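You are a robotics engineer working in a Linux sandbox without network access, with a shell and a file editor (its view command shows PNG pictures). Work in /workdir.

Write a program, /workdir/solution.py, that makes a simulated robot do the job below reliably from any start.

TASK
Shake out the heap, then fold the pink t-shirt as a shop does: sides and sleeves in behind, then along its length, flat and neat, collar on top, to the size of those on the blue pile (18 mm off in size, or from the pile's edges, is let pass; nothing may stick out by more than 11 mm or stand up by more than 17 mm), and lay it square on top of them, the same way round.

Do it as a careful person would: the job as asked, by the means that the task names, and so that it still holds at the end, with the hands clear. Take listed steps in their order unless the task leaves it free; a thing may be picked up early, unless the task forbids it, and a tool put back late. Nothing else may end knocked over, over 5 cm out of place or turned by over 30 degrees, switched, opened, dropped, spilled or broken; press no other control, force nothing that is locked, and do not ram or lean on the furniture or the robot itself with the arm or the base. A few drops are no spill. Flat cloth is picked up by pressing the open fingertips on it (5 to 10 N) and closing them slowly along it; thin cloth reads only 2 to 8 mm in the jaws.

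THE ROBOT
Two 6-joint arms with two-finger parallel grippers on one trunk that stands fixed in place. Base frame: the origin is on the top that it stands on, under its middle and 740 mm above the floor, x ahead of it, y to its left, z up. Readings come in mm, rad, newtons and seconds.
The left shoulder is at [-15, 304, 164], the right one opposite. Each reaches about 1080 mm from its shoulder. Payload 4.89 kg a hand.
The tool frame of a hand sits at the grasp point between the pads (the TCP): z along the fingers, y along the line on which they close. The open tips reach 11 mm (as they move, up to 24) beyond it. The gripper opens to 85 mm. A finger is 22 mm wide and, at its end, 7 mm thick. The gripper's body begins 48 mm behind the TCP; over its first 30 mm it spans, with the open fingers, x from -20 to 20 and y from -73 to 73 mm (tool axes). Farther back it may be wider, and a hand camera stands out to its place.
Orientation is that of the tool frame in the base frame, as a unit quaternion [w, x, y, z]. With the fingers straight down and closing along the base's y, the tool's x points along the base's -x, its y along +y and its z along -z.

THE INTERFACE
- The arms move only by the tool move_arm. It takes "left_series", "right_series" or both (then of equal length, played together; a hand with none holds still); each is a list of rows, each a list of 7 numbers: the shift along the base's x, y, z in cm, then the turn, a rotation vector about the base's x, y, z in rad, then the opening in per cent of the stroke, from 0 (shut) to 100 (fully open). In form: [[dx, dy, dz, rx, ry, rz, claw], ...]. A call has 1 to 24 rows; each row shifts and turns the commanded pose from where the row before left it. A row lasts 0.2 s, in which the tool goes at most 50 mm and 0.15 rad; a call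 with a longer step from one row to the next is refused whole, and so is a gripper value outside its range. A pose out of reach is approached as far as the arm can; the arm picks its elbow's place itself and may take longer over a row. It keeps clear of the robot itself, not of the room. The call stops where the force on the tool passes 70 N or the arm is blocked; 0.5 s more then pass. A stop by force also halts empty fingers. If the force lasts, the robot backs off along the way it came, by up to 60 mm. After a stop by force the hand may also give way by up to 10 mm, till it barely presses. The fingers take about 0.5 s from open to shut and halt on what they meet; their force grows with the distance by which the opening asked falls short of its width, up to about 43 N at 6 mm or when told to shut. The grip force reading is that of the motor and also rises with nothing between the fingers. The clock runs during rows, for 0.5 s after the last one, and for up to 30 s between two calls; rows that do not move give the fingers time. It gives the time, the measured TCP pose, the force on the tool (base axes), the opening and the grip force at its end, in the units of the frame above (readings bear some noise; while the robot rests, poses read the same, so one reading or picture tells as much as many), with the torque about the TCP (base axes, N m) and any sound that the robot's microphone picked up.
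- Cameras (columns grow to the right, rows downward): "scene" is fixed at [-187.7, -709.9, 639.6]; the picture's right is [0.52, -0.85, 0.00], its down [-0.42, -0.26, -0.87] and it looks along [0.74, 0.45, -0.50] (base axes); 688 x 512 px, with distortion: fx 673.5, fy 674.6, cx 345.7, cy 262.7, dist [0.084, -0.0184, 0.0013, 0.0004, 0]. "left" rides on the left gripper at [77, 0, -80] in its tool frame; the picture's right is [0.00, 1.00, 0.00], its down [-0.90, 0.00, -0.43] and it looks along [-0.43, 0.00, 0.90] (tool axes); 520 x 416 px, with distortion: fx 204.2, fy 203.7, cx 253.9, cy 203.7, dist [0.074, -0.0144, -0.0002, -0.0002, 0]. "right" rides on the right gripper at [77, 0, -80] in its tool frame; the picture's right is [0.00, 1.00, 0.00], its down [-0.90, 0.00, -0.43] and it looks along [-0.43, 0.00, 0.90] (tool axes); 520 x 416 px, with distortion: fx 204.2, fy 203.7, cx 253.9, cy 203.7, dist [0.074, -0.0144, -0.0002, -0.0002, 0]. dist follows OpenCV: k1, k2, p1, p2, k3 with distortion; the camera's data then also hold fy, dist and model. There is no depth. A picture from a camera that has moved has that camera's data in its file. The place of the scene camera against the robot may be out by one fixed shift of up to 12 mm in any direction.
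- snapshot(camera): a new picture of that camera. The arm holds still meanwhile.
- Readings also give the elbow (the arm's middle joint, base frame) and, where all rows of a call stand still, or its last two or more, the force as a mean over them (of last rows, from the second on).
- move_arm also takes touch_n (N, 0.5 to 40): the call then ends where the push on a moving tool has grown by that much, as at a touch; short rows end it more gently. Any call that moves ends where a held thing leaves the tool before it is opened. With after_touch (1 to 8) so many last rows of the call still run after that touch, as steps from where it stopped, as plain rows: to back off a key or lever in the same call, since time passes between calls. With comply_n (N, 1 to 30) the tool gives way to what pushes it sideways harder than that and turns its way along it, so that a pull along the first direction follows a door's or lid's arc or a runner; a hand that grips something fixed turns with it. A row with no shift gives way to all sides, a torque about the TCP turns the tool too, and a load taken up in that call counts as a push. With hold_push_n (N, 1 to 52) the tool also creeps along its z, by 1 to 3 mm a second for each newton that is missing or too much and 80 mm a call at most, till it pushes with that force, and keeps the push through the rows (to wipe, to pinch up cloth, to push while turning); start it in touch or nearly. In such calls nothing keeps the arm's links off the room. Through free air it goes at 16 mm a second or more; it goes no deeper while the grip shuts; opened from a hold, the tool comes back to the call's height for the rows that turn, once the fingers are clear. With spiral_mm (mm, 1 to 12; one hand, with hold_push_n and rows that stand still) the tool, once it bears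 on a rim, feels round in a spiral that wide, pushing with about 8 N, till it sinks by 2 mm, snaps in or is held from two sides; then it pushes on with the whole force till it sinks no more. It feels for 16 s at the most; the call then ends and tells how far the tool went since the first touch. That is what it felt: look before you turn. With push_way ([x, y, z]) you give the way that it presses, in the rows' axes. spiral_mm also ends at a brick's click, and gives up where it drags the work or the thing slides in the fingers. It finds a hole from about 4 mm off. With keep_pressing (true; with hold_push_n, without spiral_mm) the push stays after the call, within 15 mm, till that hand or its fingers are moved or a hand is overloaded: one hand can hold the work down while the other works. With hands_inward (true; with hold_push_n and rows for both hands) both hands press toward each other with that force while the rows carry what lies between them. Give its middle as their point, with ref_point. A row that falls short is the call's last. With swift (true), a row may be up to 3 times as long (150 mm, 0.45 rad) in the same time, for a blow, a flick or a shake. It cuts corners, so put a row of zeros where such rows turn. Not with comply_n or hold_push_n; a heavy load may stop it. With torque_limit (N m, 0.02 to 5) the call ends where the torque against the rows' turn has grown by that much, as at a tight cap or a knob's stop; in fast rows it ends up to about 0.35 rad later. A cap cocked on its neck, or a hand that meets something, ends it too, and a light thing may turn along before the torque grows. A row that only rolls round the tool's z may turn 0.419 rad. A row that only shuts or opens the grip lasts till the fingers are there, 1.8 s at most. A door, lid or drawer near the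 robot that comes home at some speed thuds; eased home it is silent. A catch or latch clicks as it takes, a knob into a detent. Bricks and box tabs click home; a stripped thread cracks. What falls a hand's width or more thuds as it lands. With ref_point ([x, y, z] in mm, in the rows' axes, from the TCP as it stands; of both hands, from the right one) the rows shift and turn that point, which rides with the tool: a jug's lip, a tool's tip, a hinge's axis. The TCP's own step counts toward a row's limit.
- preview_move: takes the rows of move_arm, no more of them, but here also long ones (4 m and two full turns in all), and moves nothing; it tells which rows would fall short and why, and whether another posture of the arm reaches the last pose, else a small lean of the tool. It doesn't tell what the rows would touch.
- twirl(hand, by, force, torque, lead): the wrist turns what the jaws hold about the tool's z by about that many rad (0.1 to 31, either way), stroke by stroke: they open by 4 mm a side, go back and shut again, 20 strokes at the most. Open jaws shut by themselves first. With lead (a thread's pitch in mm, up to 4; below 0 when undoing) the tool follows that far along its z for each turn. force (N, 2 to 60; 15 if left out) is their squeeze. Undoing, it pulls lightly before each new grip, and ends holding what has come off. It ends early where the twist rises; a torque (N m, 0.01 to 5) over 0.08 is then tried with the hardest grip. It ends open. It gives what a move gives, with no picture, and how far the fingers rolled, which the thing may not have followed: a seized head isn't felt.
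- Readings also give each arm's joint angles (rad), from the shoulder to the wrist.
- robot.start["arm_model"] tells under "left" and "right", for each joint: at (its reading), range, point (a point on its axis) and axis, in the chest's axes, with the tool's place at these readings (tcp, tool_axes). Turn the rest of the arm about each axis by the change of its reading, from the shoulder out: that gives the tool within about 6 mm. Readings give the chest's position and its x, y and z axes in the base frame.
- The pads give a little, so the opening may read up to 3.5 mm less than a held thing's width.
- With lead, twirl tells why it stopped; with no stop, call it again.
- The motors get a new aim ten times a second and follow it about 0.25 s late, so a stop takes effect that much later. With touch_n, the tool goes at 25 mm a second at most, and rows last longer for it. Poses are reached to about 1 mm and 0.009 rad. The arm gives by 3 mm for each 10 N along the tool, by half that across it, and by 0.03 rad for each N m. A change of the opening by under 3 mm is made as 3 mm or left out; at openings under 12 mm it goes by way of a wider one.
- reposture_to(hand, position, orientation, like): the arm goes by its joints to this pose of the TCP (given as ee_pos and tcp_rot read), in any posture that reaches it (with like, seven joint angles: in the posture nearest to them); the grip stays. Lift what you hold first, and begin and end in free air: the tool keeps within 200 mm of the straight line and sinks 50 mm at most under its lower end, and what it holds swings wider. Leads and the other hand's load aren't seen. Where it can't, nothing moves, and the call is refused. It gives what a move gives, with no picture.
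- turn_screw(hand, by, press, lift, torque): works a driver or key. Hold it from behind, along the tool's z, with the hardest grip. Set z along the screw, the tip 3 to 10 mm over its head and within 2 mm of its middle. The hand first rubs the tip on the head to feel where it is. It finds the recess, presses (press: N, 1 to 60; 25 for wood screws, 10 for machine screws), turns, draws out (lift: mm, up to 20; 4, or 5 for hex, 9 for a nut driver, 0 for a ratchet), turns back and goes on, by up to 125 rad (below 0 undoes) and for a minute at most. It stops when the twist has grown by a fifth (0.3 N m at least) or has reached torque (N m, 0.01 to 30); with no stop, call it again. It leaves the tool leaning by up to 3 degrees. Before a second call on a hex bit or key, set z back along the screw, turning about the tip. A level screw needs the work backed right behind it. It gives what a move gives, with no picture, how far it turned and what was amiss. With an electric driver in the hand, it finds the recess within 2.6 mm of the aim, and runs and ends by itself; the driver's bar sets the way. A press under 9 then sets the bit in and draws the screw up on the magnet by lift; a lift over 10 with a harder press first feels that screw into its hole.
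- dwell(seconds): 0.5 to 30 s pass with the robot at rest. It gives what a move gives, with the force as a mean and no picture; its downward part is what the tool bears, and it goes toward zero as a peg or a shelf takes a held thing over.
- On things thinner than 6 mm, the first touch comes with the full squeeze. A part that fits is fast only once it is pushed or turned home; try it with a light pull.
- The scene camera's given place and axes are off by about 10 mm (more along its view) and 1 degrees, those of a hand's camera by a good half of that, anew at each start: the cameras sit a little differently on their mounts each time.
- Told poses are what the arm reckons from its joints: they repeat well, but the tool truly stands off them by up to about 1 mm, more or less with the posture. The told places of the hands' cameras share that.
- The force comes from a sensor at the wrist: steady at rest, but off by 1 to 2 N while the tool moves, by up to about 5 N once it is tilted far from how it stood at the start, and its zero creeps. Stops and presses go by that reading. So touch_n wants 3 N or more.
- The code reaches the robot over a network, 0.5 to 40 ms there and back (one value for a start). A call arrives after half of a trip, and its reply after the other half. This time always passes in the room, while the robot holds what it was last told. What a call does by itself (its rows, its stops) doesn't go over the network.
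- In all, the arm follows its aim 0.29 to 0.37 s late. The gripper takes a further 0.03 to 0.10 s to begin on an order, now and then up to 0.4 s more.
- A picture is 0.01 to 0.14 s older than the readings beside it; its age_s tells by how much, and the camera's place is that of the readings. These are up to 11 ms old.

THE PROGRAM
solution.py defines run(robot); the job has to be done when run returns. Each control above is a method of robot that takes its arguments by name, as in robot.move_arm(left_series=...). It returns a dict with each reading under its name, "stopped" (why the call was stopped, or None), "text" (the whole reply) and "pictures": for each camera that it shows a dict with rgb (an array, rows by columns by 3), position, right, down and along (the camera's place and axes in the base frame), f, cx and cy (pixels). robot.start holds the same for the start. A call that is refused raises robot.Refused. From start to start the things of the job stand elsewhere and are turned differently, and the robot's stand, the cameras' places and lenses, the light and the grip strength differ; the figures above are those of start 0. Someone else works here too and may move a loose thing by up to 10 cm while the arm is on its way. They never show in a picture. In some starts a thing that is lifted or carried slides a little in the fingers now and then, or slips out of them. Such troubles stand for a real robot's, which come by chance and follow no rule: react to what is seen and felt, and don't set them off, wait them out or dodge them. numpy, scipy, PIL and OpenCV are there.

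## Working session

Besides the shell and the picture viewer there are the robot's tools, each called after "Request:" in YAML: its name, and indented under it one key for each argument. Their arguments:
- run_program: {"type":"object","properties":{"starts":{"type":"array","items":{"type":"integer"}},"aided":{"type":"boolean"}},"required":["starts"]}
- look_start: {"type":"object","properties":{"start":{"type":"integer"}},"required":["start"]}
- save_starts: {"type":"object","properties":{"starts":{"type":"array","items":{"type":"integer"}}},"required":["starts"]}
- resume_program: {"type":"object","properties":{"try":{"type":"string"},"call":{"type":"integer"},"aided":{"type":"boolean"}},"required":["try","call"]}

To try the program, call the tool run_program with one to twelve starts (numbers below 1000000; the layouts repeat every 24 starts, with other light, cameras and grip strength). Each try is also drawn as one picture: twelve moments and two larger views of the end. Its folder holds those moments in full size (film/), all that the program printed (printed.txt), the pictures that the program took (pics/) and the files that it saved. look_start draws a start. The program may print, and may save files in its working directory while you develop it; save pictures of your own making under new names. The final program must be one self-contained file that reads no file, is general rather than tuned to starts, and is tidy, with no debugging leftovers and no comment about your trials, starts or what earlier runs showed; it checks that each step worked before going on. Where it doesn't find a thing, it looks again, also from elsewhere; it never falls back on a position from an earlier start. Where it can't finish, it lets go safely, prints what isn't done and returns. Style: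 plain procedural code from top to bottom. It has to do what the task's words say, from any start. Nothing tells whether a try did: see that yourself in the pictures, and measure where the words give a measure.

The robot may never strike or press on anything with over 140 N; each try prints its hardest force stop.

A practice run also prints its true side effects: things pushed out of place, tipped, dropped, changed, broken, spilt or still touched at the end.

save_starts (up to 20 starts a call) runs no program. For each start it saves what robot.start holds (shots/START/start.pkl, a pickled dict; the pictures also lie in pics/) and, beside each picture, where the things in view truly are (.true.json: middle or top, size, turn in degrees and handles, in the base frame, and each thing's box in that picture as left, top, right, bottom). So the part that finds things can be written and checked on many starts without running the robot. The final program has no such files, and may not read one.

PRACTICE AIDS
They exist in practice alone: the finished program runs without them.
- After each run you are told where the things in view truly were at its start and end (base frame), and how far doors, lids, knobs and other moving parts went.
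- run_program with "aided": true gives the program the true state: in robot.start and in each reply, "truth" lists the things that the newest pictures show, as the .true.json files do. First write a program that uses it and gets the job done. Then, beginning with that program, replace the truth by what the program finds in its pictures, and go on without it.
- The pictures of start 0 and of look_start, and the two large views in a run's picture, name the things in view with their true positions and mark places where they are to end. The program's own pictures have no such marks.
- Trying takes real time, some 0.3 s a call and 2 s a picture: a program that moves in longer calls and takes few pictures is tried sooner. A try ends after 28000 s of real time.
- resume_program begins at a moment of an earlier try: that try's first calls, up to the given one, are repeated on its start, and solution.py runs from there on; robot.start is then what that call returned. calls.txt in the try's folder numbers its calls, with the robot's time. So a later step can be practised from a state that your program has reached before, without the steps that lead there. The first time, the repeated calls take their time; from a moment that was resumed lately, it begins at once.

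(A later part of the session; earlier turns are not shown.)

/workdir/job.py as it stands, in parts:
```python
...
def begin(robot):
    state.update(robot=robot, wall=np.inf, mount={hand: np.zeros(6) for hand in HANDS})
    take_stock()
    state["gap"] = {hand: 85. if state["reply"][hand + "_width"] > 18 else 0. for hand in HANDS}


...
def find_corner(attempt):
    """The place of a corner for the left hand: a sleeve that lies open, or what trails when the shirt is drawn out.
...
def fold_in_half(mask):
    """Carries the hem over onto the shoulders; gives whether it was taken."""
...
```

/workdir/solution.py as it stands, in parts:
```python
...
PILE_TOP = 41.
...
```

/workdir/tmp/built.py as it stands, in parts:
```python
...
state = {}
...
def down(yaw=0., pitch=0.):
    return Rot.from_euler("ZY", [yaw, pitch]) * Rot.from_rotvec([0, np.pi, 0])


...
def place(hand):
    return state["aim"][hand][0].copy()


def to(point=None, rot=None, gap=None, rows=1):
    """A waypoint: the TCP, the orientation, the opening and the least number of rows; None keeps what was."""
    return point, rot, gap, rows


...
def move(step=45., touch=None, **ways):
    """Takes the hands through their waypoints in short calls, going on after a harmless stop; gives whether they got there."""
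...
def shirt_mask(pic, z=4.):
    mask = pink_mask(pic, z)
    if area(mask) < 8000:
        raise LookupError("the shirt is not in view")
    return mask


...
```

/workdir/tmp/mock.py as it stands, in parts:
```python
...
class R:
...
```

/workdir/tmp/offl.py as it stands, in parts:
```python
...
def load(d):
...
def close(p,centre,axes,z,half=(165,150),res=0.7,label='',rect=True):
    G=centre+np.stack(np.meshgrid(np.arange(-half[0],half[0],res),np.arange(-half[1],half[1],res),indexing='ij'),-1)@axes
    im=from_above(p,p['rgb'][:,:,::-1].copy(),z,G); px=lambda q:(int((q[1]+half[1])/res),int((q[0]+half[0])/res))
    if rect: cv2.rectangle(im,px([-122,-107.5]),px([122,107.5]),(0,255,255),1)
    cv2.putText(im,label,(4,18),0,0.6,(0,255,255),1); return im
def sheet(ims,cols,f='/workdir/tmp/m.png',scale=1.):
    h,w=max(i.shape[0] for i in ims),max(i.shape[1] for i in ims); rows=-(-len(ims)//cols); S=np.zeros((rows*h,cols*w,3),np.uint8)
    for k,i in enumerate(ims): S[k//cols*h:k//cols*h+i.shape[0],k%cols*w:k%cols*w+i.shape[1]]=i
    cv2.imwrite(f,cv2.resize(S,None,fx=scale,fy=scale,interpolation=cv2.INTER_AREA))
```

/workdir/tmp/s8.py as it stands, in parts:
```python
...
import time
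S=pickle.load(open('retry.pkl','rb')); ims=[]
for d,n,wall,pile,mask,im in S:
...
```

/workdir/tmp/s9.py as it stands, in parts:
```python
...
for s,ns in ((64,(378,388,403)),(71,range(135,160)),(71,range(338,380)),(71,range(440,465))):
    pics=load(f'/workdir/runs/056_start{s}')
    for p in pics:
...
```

```bash
cd /workdir; python3 tmp/mock.py runs/050_start17 && cd tmp && cat > s10.py <<'E'
import sys; sys.argv=['x']
import pickle,cv2,numpy as np
from mock import R, built as B
from offl import sheet
S=pickle.load(open('retry.pkl','rb')); ims=[]
for d,n,wall,pile,mask,im in S:
    im=im.copy(); px=lambda q:(int((q[1]+120+400)/2.5),int((q[0]-wall+260+300)/2.5))
    for attempt in (1,2):
        r=R('/nonexistent'); B.begin(r); B.state.update(wall=wall,pile=pile)
        B.find_shirt=lambda z:mask; got=[]
        B.draw_line=lambda h,l:got.append(B.place(h)[:2]) 
        q=B.find_corner(attempt)
        if q is not None: cv2.putText(im,f'L{attempt}',px(q),0,0.6,(0,255,0),2); cv2.drawMarker(im,px(q),(0,255,0),0,9)
        else: cv2.putText(im,f'R{attempt}',(px(got[0])[0]-24,px(got[0])[1]),0,0.6,(255,255,255),2); cv2.drawMarker(im,px(got[0]),(255,255,255),0,9)
    ims.append(im)
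sheet(ims,6)
# the hem fold near the trunk
import offl
for s,n in ((64,388),(71,138),(71,346)):
    pics=offl.load(f'/workdir/runs/056_start{s}'); p=[p for p in pics if p['n']==n][0]; m=offl.shirt_mask(p,8.)
    r=R('/nonexistent'); B.begin(r); B.state.update({k:offl.state[k] for k in('wall','pile','mount')})
    B.move(110,left=B.to([400,400,350],B.down(),85),right=B.to([300,-150,400],B.down(0,.2),85))
    send=B.send; log=[]
    def spy(paths,touch):
        log.append(paths); return send(paths,touch)
    B.send=spy; B.fold_in_half(m); B.send=send
    print(s,n)
    for paths in log[-4:-1]:
        for k,(p_,r_,g) in enumerate(paths['right']):
            if p_[1]>-90: print('  ',p_.round(),'cam',(p_+r_.apply([80,0,-88])).round(),'z',r_.apply([0,0,1]).round(2)*100,'left z',paths['left'][k][1].apply([0,0,1]).round(2)*100)
E
python3 s10.py
```

```text
With both sides in, the shirt measures 498 by 203 mm.
Folded along its length, it measures 244 by 208 mm.
On the pile it measures 246 by 214 mm, is 2 mm off the edges and sticks out by 5 mm.
Done.
runs/050_start17 184.50000000000006 98 4 2.7932801246643066
64 388
   [105. -78. 189.] cam [ 25. -89. 277.] z [  3. -11. -99.] left z [  7. -25. -97.]
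   [100. -50. 171.] cam [ 29. -60. 266.] z [ -7. -12. -99.] left z [ -1. -27. -96.]
   [ 95. -22. 154.] cam [ 33. -31. 255.] z [-16. -13. -98.] left z [ -9. -29. -95.]
   [ 92.  -4. 128.] cam [ 38. -12. 234.] z [-24. -13. -96.] left z [-14. -33. -93.]
   [ 89.  15. 103.] cam [ 44.   7. 213.] z [-31. -14. -94.] left z [-17. -38. -91.]
   [87. 21. 75.] cam [ 42.  13. 184.] z [-31. -14. -94.] left z [-18. -37. -91.]
   [85. 27. 46.] cam [ 40.  20. 156.] z [-31. -14. -94.] left z [-20. -36. -91.]
   [85. 27. 46.] cam [ 40.  20. 156.] z [-31. -14. -94.] left z [-20. -36. -91.]
   [85. 27. 46.] cam [ 40.  20. 156.] z [-31. -14. -94.] left z [-20. -36. -91.]
   [85. 27. 46.] cam [ 40.  20. 156.] z [-31. -14. -94.] left z [-20. -36. -91.]
   [85. 27. 46.] cam [ 40.  20. 156.] z [-31. -14. -94.] left z [-20. -36. -91.]
   [83. 35. 45.] cam [ 38.  27. 155.] z [-31. -14. -94.] left z [-20. -36. -91.]
   [81. 42. 44.] cam [ 36.  35. 154.] z [-31. -14. -94.] left z [-20. -36. -91.]
   [79. 50. 43.] cam [ 34.  42. 153.] z [-31. -14. -94.] left z [-20. -36. -91.]
   [77. 59. 79.] cam [ 32.  52. 189.] z [-31. -14. -94.] left z [-20. -36. -91.]
   [ 75.  68. 116.] cam [ 30.  61. 226.] z [-31. -14. -94.] left z [-20. -36. -91.]
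71 138
   [116. -70. 172.] cam [ 36. -81. 259.] z [  3. -12. -99.] left z [  6. -22. -97.]
   [108. -41. 154.] cam [ 28. -52. 241.] z [  4. -13. -99.] left z [  5. -19. -98.]
   [105. -23. 129.] cam [ 34. -33. 224.] z [ -6. -13. -99.] left z [ -0. -20. -98.]
   [102.  -4. 104.] cam [ 41. -14. 206.] z [-16. -14. -98.] left z [ -9. -23. -97.]
   [101.   2.  75.] cam [ 42.  -7. 178.] z [-18. -14. -97.] left z [-11. -23. -97.]
   [100.   8.  46.] cam [ 42.  -1. 150.] z [-20. -14. -97.] left z [-13. -23. -96.]
   [100.   8.  46.] cam [ 42.  -1. 150.] z [-20. -14. -97.] left z [-13. -23. -96.]
   [100.   8.  47.] cam [ 42.  -1. 150.] z [-20. -14. -97.] left z [-13. -23. -96.]
   [100.   8.  47.] cam [ 42.  -1. 150.] z [-20. -14. -97.] left z [-13. -23. -96.]
   [100.   8.  47.] cam [ 42.  -1. 150.] z [-20. -14. -97.] left z [-13. -23. -96.]
   [99. 11. 46.] cam [ 41.   2. 149.] z [-20. -14. -97.] left z [-13. -23. -96.]
   [98. 14. 45.] cam [ 41.   5. 148.] z [-20. -14. -97.] left z [-13. -23. -96.]
   [97. 17. 44.] cam [ 40.   8. 147.] z [-20. -14. -97.] left z [-13. -23. -96.]
   [94. 29. 80.] cam [ 37.  20. 184.] z [-20. -14. -97.] left z [-13. -23. -96.]
   [ 91.  41. 117.] cam [ 33.  32. 220.] z [-20. -14. -97.] left z [-13. -23. -96.]
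71 346
   [113. -72. 172.] cam [ 33. -81. 259.] z [  3. -12. -99.] left z [  5. -22. -97.]
   [106. -44. 154.] cam [ 26. -52. 241.] z [  3. -13. -99.] left z [  5. -20. -98.]
   [104. -25. 129.] cam [ 33. -33. 224.] z [ -7. -13. -99.] left z [ -1. -20. -98.]
   [102.  -7. 104.] cam [ 40. -13. 206.] z [-16. -14. -98.] left z [-10. -22. -97.]
   [101.  -0.  75.] cam [ 43.  -7. 179.] z [-20. -14. -97.] left z [-14. -24. -96.]
   [101.   6.  46.] cam [ 47.  -0. 152.] z [-24. -15. -96.] left z [-17. -25. -95.]
   [101.   6.  46.] cam [ 47.  -0. 152.] z [-24. -15. -96.] left z [-17. -25. -95.]
   [101.   6.  46.] cam [ 47.  -0. 152.] z [-24. -15. -96.] left z [-17. -25. -95.]
   [101.   6.  46.] cam [ 47.  -0. 152.] z [-24. -15. -96.] left z [-17. -25. -95.]
   [101.   6.  46.] cam [ 47.  -0. 152.] z [-24. -15. -96.] left z [-17. -25. -95.]
   [99. 11. 45.] cam [ 46.   5. 151.] z [-24. -15. -96.] left z [-17. -25. -95.]
   [98. 16. 44.] cam [ 44.  10. 150.] z [-24. -15. -96.] left z [-17. -25. -95.]
   [97. 21. 43.] cam [ 43.  15. 149.] z [-24. -15. -96.] left z [-17. -25. -95.]
   [94. 33. 80.] cam [ 40.  27. 186.] z [-24. -15. -96.] left z [-17. -25. -95.]
   [ 91.  45. 116.] cam [ 37.  39. 222.] z [-24. -15. -96.] left z [-17. -25. -95.]
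```

View /workdir/tmp/m.png

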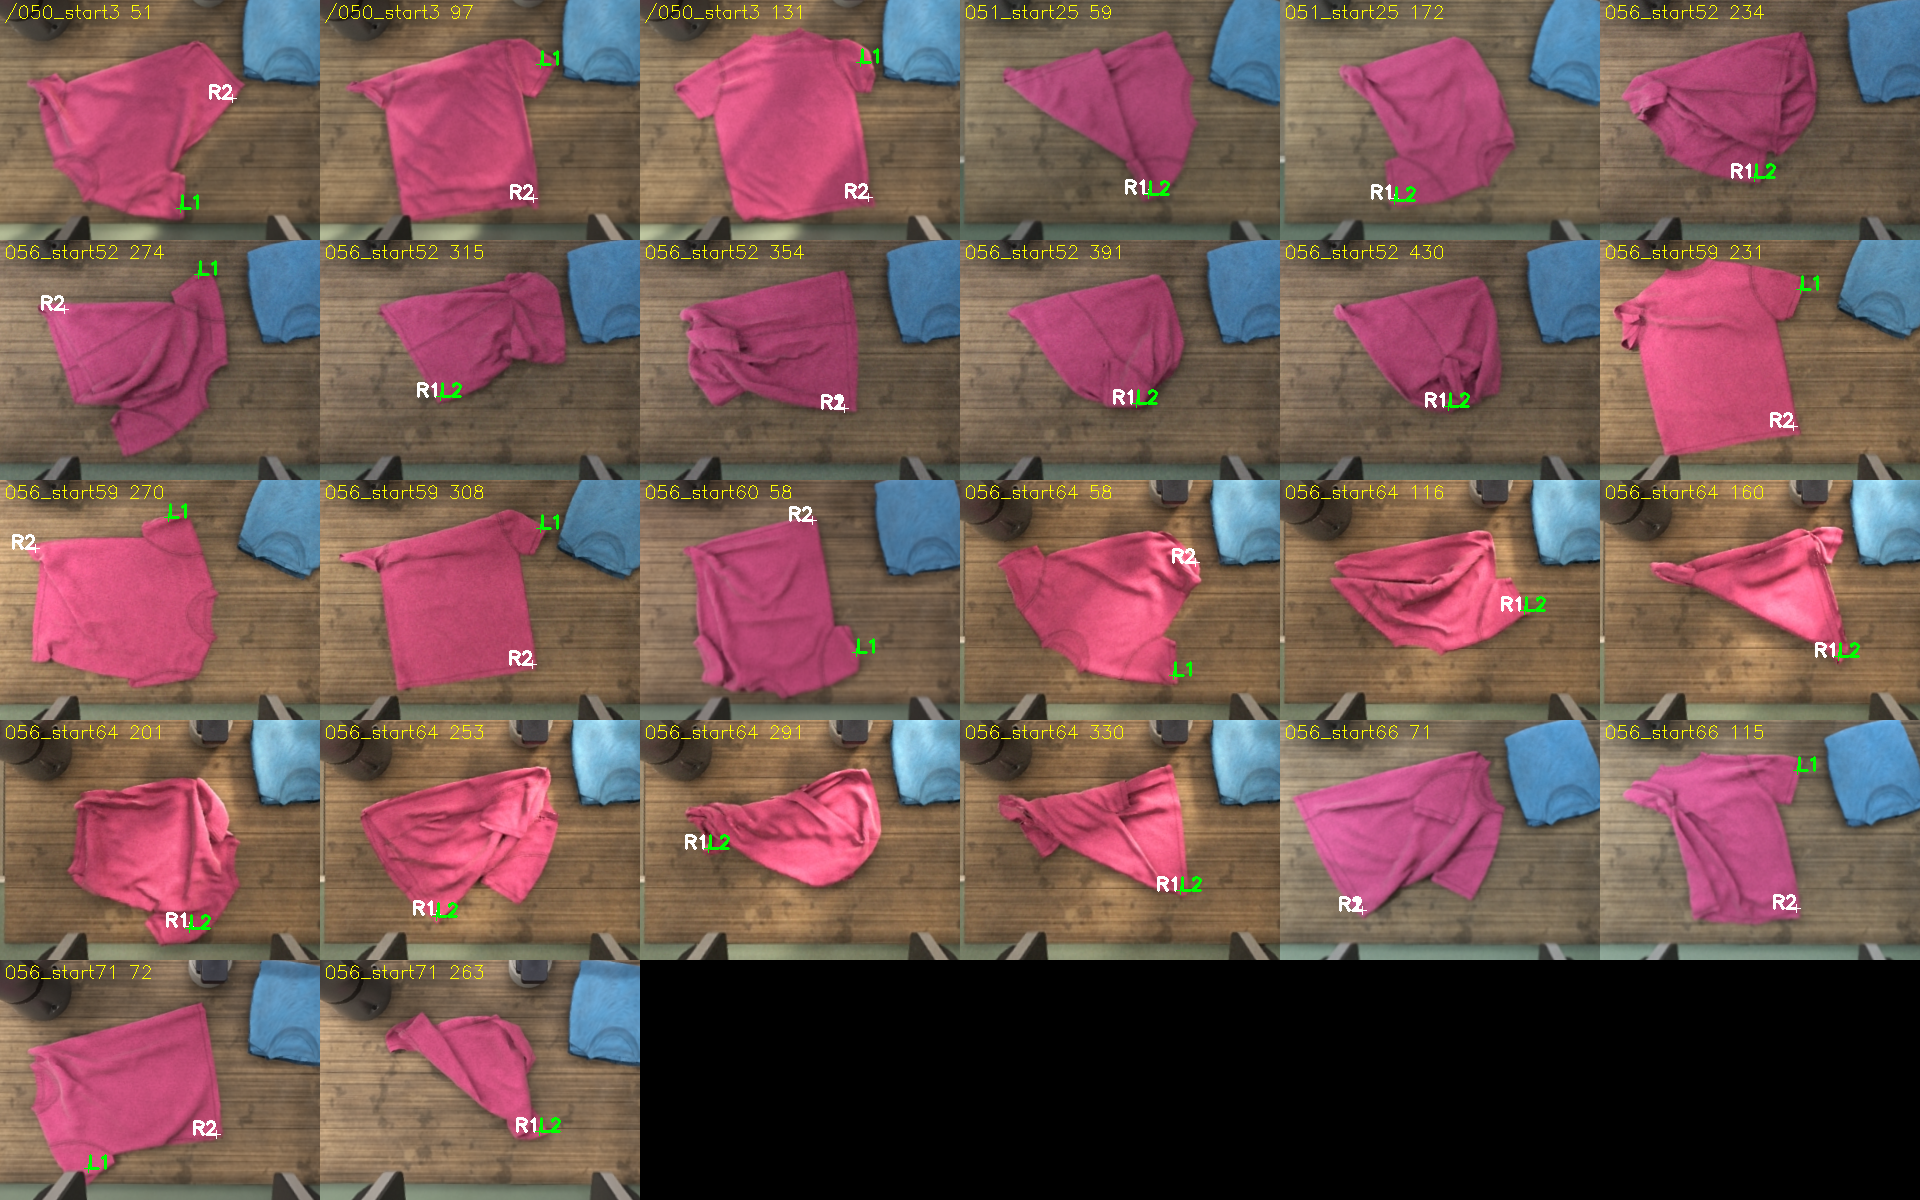

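```bash
cd /workdir; cp tmp/built.py solution.py; cp solution.py tmp/solution_v10.py; cp core.py tmp/core_v10.py; cp job.py tmp/job_v10.py; python3 -m pyflakes solution.py 2>&1 | head; awk 'length>135' solution.py
```

```text
python3.13: No module named pyflakes
```

Request:
run_program:
  starts: [72,73,76,79,81,82,85,87,88,92,94,95]

```text
start 72: the program ran to its end; ended at 249 s after 140 calls; force stops 0; side effects: none; picture: runs/058_start72/film.png
truly, at the start (base frame, mm): pink t-shirt middle [429.0, -370.0, 35.0], its own corners (two of the hem, then the upper outer ends) [[349.0, -358.0, 2.0], [427.0, -347.0, 1.0], [436.0, -470.0, 1.0], [376.0, -292.0, 3.0]], the middle of its top edge [516.0, -432.0, 2.0], 17% lying open
truly, at the end (base frame, mm): pink t-shirt middle [178.0, 182.0, 52.0], its own corners (two of the hem, then the upper outer ends) [[294.0, 259.0, 50.0], [323.0, 166.0, 50.0], [187.0, 251.0, 57.0], [217.0, 132.0, 51.0]], the middle of its top edge [288.0, 208.0, 48.0], 28% lying open; folded blue t-shirt middle [202.0, 184.0, 31.0], turned -77.0 degrees; folded blue t-shirt middle [212.0, 196.0, 10.0], turned -80.0 degrees
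With both sides in, the shirt measures 494 by 198 mm.
Folded along its length, it measures 251 by 203 mm.
On the pile it measures 246 by 216 mm, is 9 mm off the edges and sticks out by 7 mm.
Done.

start 73: the program ran to its end; ended at 241 s after 149 calls; force stops 0; side effects: none; picture: runs/058_start73/film.png
truly, at the start (base frame, mm): pink t-shirt middle [393.0, -245.0, 35.0], its own corners (two of the hem, then the upper outer ends) [[313.0, -244.0, 2.0], [388.0, -223.0, 1.0], [414.0, -343.0, 1.0], [330.0, -175.0, 3.0]], the middle of its top edge [488.0, -294.0, 2.0], 17% lying open
truly, at the end (base frame, mm): pink t-shirt middle [195.0, 215.0, 52.0], its own corners (two of the hem, then the upper outer ends) [[335.0, 258.0, 52.0], [299.0, 124.0, 41.0], [238.0, 261.0, 56.0], [195.0, 190.0, 46.0]], the middle of its top edge [320.0, 186.0, 45.0], 29% lying open; folded blue t-shirt middle [205.0, 221.0, 31.0], turned -105.0 degrees; folded blue t-shirt middle [214.0, 220.0, 10.0], turned -107.0 degrees
With both sides in, the shirt measures 495 by 202 mm.
Folded along its length, it measures 252 by 221 mm.
On the pile it measures 248 by 219 mm, is 12 mm off the edges and sticks out by 3 mm.
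Done.

start 76: the program ran to its end; ended at 244 s after 141 calls; force stops 0; side effects: none; picture: runs/058_start76/film.png
truly, at the start (base frame, mm): pink t-shirt middle [390.0, -349.0, 35.0], its own corners (two of the hem, then the upper outer ends) [[309.0, -353.0, 2.0], [383.0, -327.0, 1.0], [416.0, -446.0, 1.0], [322.0, -282.0, 3.0]], the middle of its top edge [487.0, -392.0, 2.0], 17% lying open; folded blue t-shirt middle [213.0, 201.0, 31.0], turned -77.0 degrees
truly, at the end (base frame, mm): pink t-shirt middle [202.0, 195.0, 51.0], its own corners (two of the hem, then the upper outer ends) [[310.0, 275.0, 50.0], [345.0, 145.0, 45.0], [228.0, 261.0, 56.0], [242.0, 152.0, 49.0]], the middle of its top edge [315.0, 232.0, 49.0], 29% lying open; folded blue t-shirt middle [213.0, 202.0, 31.0], turned -77.0 degrees; folded blue t-shirt middle [224.0, 214.0, 10.0], turned -79.0 degrees
With both sides in, the shirt measures 494 by 202 mm.
Folded along its length, it measures 251 by 207 mm.
On the pile it measures 243 by 229 mm, is 14 mm off the edges and sticks out by 8 mm.
Done.

start 79: the program ran to its end; ended at 412 s after 218 calls; force stops 0; side effects: none; picture: runs/058_start79/film.png
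truly, at the start (base frame, mm): pink t-shirt middle [367.0, -318.0, 35.0], its own corners (two of the hem, then the upper outer ends) [[286.0, -323.0, 2.0], [360.0, -296.0, 1.0], [394.0, -414.0, 1.0], [298.0, -252.0, 3.0]], the middle of its top edge [465.0, -359.0, 2.0], 17% lying open
truly, at the end (base frame, mm): pink t-shirt middle [189.0, 200.0, 52.0], its own corners (two of the hem, then the upper outer ends) [[318.0, 234.0, 48.0], [305.0, 127.0, 45.0], [239.0, 243.0, 55.0], [221.0, 157.0, 50.0]], the middle of its top edge [304.0, 159.0, 50.0], 28% lying open; folded blue t-shirt middle [201.0, 205.0, 31.0], turned -101.0 degrees; folded blue t-shirt middle [211.0, 201.0, 10.0], turned -104.0 degrees
This attempt failed at shaking out the shirt.
A move fell short: left hand out of reach, approached as far as the arm can: row 7 (row 7: the arm would meet the other arm; short by 8.0 mm and 0.017 rad)
A move fell short: left hand out of reach, approached as far as the arm can: row 1 (row 1: the arm would meet the other arm; short by 69.0 mm and 0.087 rad)
This attempt failed at shaking out the shirt.
This attempt failed at shaking out the shirt.
With both sides in, the shirt measures 496 by 204 mm.
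Folded along its length, it measures 254 by 206 mm.
On the pile it measures 246 by 220 mm, is 15 mm off the edges and sticks out by 6 mm.
Done.

start 81: the program ran to its end; ended at 310 s after 171 calls; force stops 0; side effects: none; picture: runs/058_start81/film.png
truly, at the start (base frame, mm): pink t-shirt middle [299.0, -353.0, 35.0], its own corners (two of the hem, then the upper outer ends) [[220.0, -335.0, 2.0], [298.0, -330.0, 1.0], [297.0, -453.0, 1.0], [252.0, -271.0, 3.0]], the middle of its top edge [380.0, -421.0, 2.0], 18% lying open
truly, at the end (base frame, mm): pink t-shirt middle [86.0, 191.0, 51.0], its own corners (two of the hem, then the upper outer ends) [[205.0, 258.0, 50.0], [213.0, 150.0, 48.0], [117.0, 247.0, 55.0], [127.0, 149.0, 50.0]], the middle of its top edge [200.0, 219.0, 48.0], 28% lying open; folded blue t-shirt middle [98.0, 199.0, 31.0], turned -77.0 degrees; folded blue t-shirt middle [108.0, 211.0, 10.0], turned -80.0 degrees
This attempt failed at shaking out the shirt.
With both sides in, the shirt measures 495 by 206 mm.
Folded along its length, it measures 254 by 204 mm.
On the pile it measures 247 by 216 mm, is 8 mm off the edges and sticks out by 4 mm.
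Done.

start 82: the program ran to its end; ended at 235 s after 141 calls; force stops 0; side effects: none; picture: runs/058_start82/film.png
truly, at the start (base frame, mm): pink t-shirt middle [402.0, -379.0, 35.0], its own corners (two of the hem, then the upper outer ends) [[322.0, -371.0, 2.0], [399.0, -356.0, 1.0], [414.0, -478.0, 1.0], [345.0, -303.0, 3.0]], the middle of its top edge [492.0, -435.0, 2.0], 17% lying open
truly, at the end (base frame, mm): pink t-shirt middle [148.0, 193.0, 52.0], its own corners (two of the hem, then the upper outer ends) [[265.0, 276.0, 50.0], [289.0, 170.0, 50.0], [164.0, 255.0, 55.0], [184.0, 139.0, 51.0]], the middle of its top edge [259.0, 211.0, 48.0], 28% lying open; folded blue t-shirt middle [167.0, 199.0, 31.0], turned -79.0 degrees; folded blue t-shirt middle [178.0, 211.0, 10.0], turned -82.0 degrees
With both sides in, the shirt measures 492 by 198 mm.
Folded along its length, it measures 254 by 203 mm.
On the pile it measures 245 by 216 mm, is 8 mm off the edges and sticks out by 8 mm.
Done.

start 85: the program ran to its end; ended at 249 s after 141 calls; force stops 0; side effects: none; picture: runs/058_start85/film.png
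truly, at the start (base frame, mm): pink t-shirt middle [349.0, -315.0, 35.0], its own corners (two of the hem, then the upper outer ends) [[278.0, -278.0, 2.0], [355.0, -293.0, 1.0], [323.0, -412.0, 1.0], [325.0, -224.0, 3.0]], the middle of its top edge [411.0, -401.0, 2.0], 17% lying open; folded blue t-shirt middle [178.0, 196.0, 31.0], turned -77.0 degrees
truly, at the end (base frame, mm): pink t-shirt middle [168.0, 194.0, 52.0], its own corners (two of the hem, then the upper outer ends) [[273.0, 295.0, 51.0], [311.0, 175.0, 40.0], [185.0, 257.0, 57.0], [197.0, 145.0, 51.0]], the middle of its top edge [282.0, 219.0, 49.0], 28% lying open; folded blue t-shirt middle [178.0, 196.0, 31.0], turned -77.0 degrees; folded blue t-shirt middle [188.0, 209.0, 10.0], turned -79.0 degrees
With both sides in, the shirt measures 498 by 201 mm.
Folded along its length, it measures 257 by 205 mm.
On the pile it measures 244 by 212 mm, is 4 mm off the edges and sticks out by 3 mm.
Done.

start 87: the program ran to its end; ended at 241 s after 140 calls; force stops 0; side effects: none; picture: runs/058_start87/film.png
truly, at the start (base frame, mm): pink t-shirt middle [380.0, -385.0, 35.0], its own corners (two of the hem, then the upper outer ends) [[301.0, -370.0, 2.0], [379.0, -362.0, 1.0], [383.0, -485.0, 1.0], [330.0, -304.0, 3.0]], the middle of its top edge [465.0, -449.0, 2.0], 17% lying open; folded blue t-shirt middle [205.0, 191.0, 31.0], turned -76.0 degrees; folded blue t-shirt middle [215.0, 204.0, 10.0], turned -78.0 degrees
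truly, at the end (base frame, mm): pink t-shirt middle [186.0, 186.0, 52.0], its own corners (two of the hem, then the upper outer ends) [[301.0, 252.0, 51.0], [330.0, 172.0, 48.0], [189.0, 243.0, 60.0], [228.0, 133.0, 51.0]], the middle of its top edge [299.0, 209.0, 49.0], 26% lying open; folded blue t-shirt middle [205.0, 192.0, 31.0], turned -76.0 degrees; folded blue t-shirt middle [215.0, 204.0, 10.0], turned -78.0 degrees
With both sides in, the shirt measures 494 by 197 mm.
Folded along its length, it measures 260 by 201 mm.
On the pile it measures 250 by 204 mm, is 11 mm off the edges and sticks out by 3 mm.
Done.

start 88: the program ran to its end; ended at 252 s after 143 calls; force stops 0; side effects: none; picture: runs/058_start88/film.png
truly, at the start (base frame, mm): pink t-shirt middle [261.0, -344.0, 35.0], its own corners (two of the hem, then the upper outer ends) [[185.0, -317.0, 2.0], [263.0, -321.0, 1.0], [249.0, -443.0, 1.0], [224.0, -257.0, 3.0]], the middle of its top edge [335.0, -420.0, 2.0], 17% lying open
truly, at the end (base frame, mm): pink t-shirt middle [57.0, 199.0, 52.0], its own corners (two of the hem, then the upper outer ends) [[180.0, 283.0, 53.0], [200.0, 175.0, 50.0], [71.0, 274.0, 58.0], [83.0, 128.0, 51.0]], the middle of its top edge [171.0, 217.0, 49.0], 27% lying open; folded blue t-shirt middle [73.0, 204.0, 31.0], turned -81.0 degrees; folded blue t-shirt middle [85.0, 216.0, 10.0], turned -83.0 degrees
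With both sides in, the shirt measures 495 by 189 mm.
Folded along its length, it measures 261 by 196 mm.
On the pile it measures 248 by 210 mm, is 8 mm off the edges and sticks out by 11 mm.
Done.

start 92: the program ran to its end; ended at 309 s after 165 calls; force stops 0; side effects: none; picture: runs/058_start92/film.png
truly, at the start (base frame, mm): pink t-shirt middle [420.0, -306.0, 35.0], its own corners (two of the hem, then the upper outer ends) [[340.0, -306.0, 2.0], [415.0, -284.0, 1.0], [441.0, -404.0, 1.0], [357.0, -236.0, 3.0]], the middle of its top edge [515.0, -354.0, 2.0], 17% lying open; folded blue t-shirt middle [184.0, 205.0, 31.0], turned -80.0 degrees; folded blue t-shirt middle [195.0, 217.0, 10.0], turned -82.0 degrees
truly, at the end (base frame, mm): pink t-shirt middle [178.0, 204.0, 53.0], its own corners (two of the hem, then the upper outer ends) [[289.0, 297.0, 49.0], [311.0, 159.0, 46.0], [203.0, 264.0, 55.0], [179.0, 175.0, 51.0]], the middle of its top edge [295.0, 217.0, 46.0], 28% lying open; folded blue t-shirt middle [184.0, 205.0, 31.0], turned -80.0 degrees; folded blue t-shirt middle [195.0, 217.0, 10.0], turned -82.0 degrees
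With both sides in, the shirt measures 489 by 203 mm.
Folded along its length, it measures 249 by 208 mm.
On the pile it measures 246 by 217 mm, is 4 mm off the edges and sticks out by 3 mm.
Done.

start 94: the program ran to its end; ended at 564 s after 316 calls; force stops 0; side effects: none; picture: runs/058_start94/film.png
truly, at the start (base frame, mm): pink t-shirt middle [318.0, -286.0, 35.0], its own corners (two of the hem, then the upper outer ends) [[238.0, -272.0, 2.0], [316.0, -263.0, 1.0], [323.0, -386.0, 1.0], [266.0, -206.0, 3.0]], the middle of its top edge [404.0, -348.0, 2.0], 17% lying open
truly, at the end (base frame, mm): pink t-shirt middle [78.0, 215.0, 51.0], its own corners (two of the hem, then the upper outer ends) [[203.0, 285.0, 48.0], [215.0, 166.0, 43.0], [106.0, 283.0, 57.0], [98.0, 164.0, 51.0]], the middle of its top edge [194.0, 228.0, 49.0], 27% lying open; folded blue t-shirt middle [103.0, 202.0, 31.0], turned -88.0 degrees; folded blue t-shirt middle [110.0, 207.0, 10.0], turned -90.0 degrees
With both sides in, the shirt measures 493 by 190 mm.
Folded along its length, it measures 256 by 192 mm.
On the pile it measures 246 by 214 mm, is 6 mm off the edges and sticks out by 15 mm.
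This attempt failed at laying the shirt square and neat on the pile.
This attempt failed at shaking out the shirt.
With both sides in, the shirt measures 495 by 195 mm.
Folded along its length, it measures 253 by 200 mm.
On the pile it measures 238 by 212 mm, is 11 mm off the edges and sticks out by 5 mm.
Done.

start 95: the program ran to its end; ended at 888 s after 419 calls; force stops 0; side effects: none; picture: runs/058_start95/film.png
truly, at the start (base frame, mm): pink t-shirt middle [326.0, -318.0, 35.0], its own corners (two of the hem, then the upper outer ends) [[247.0, -331.0, 2.0], [317.0, -297.0, 1.0], [364.0, -411.0, 1.0], [251.0, -260.0, 3.0]], the middle of its top edge [428.0, -349.0, 2.0], 17% lying open
truly, at the end (base frame, mm): pink t-shirt middle [105.0, 215.0, 53.0], its own corners (two of the hem, then the upper outer ends) [[232.0, 266.0, 51.0], [220.0, 130.0, 44.0], [134.0, 282.0, 62.0], [123.0, 171.0, 52.0]], the middle of its top edge [223.0, 204.0, 47.0], 26% lying open; folded blue t-shirt middle [116.0, 202.0, 31.0], turned -95.0 degrees; folded blue t-shirt middle [125.0, 201.0, 10.0], turned -97.0 degrees
This attempt failed at shaking out the shirt.
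This attempt failed at shaking out the shirt.
This attempt failed at shaking out the shirt.
This attempt failed at shaking out the shirt.
This attempt failed at shaking out the shirt.
This attempt failed at shaking out the shirt.
This attempt failed at shaking out the shirt.
This attempt failed at shaking out the shirt.
With both sides in, the shirt measures 495 by 205 mm.
Folded along its length, it measures 256 by 202 mm.
On the pile it measures 243 by 210 mm, is 16 mm off the edges and sticks out by 6 mm.
Done.
```

```bash
cd /workdir/tmp; cmp ../solution.py ../runs/058_start72/solution.py && echo same; grep -nE "open\(|pickle|sys\.path|truth|show\(|say\(|note\(" ../solution.py; cat > s11.py <<'E'
from offl import *
ims=[]
for s in (72,73,76,79,81,82,85,87,88,92,94,95):
    pics=load(f'/workdir/runs/058_start{s}')
    c,a=state['pile']
    ims.append(close(pics[-1],c,a,PILE_TOP+15,label=f'{s}'))
sheet(ims,4,scale=0.9)
E
timeout 100 python3 s11.py
```

```text
same
```

View /workdir/tmp/m.png

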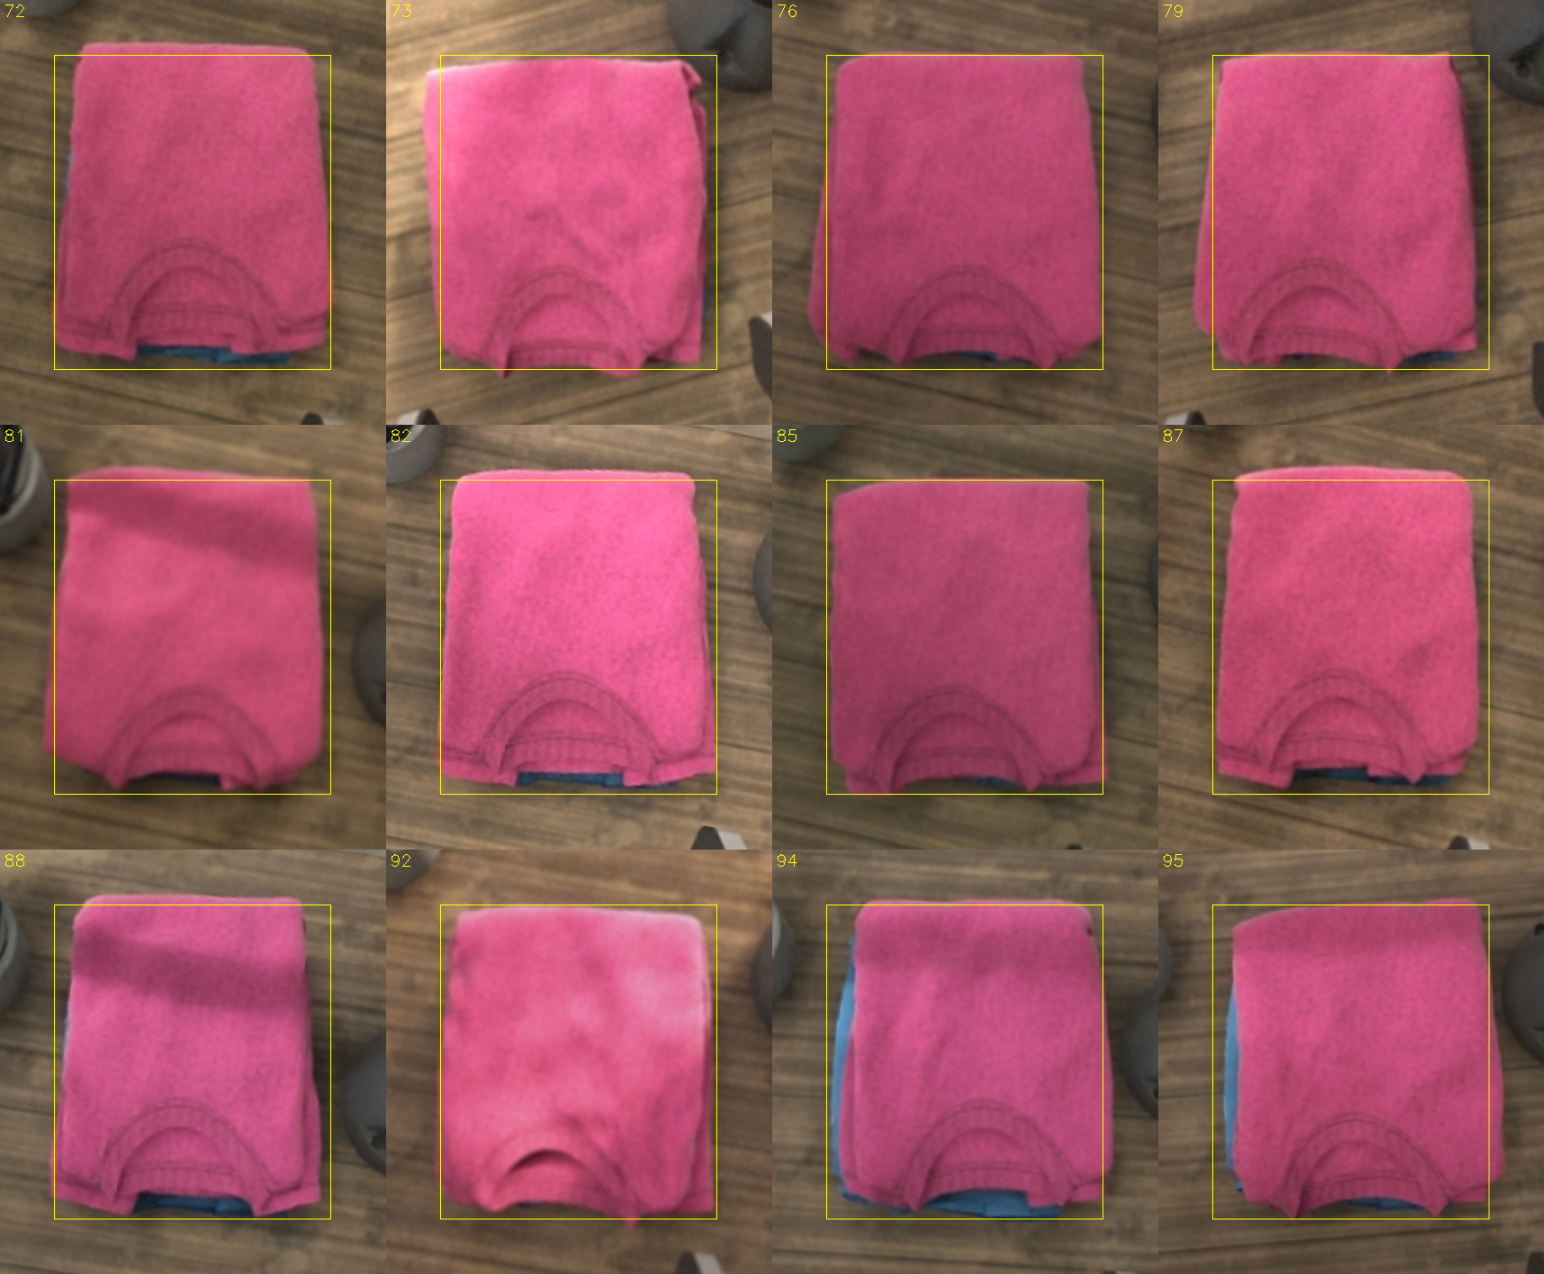

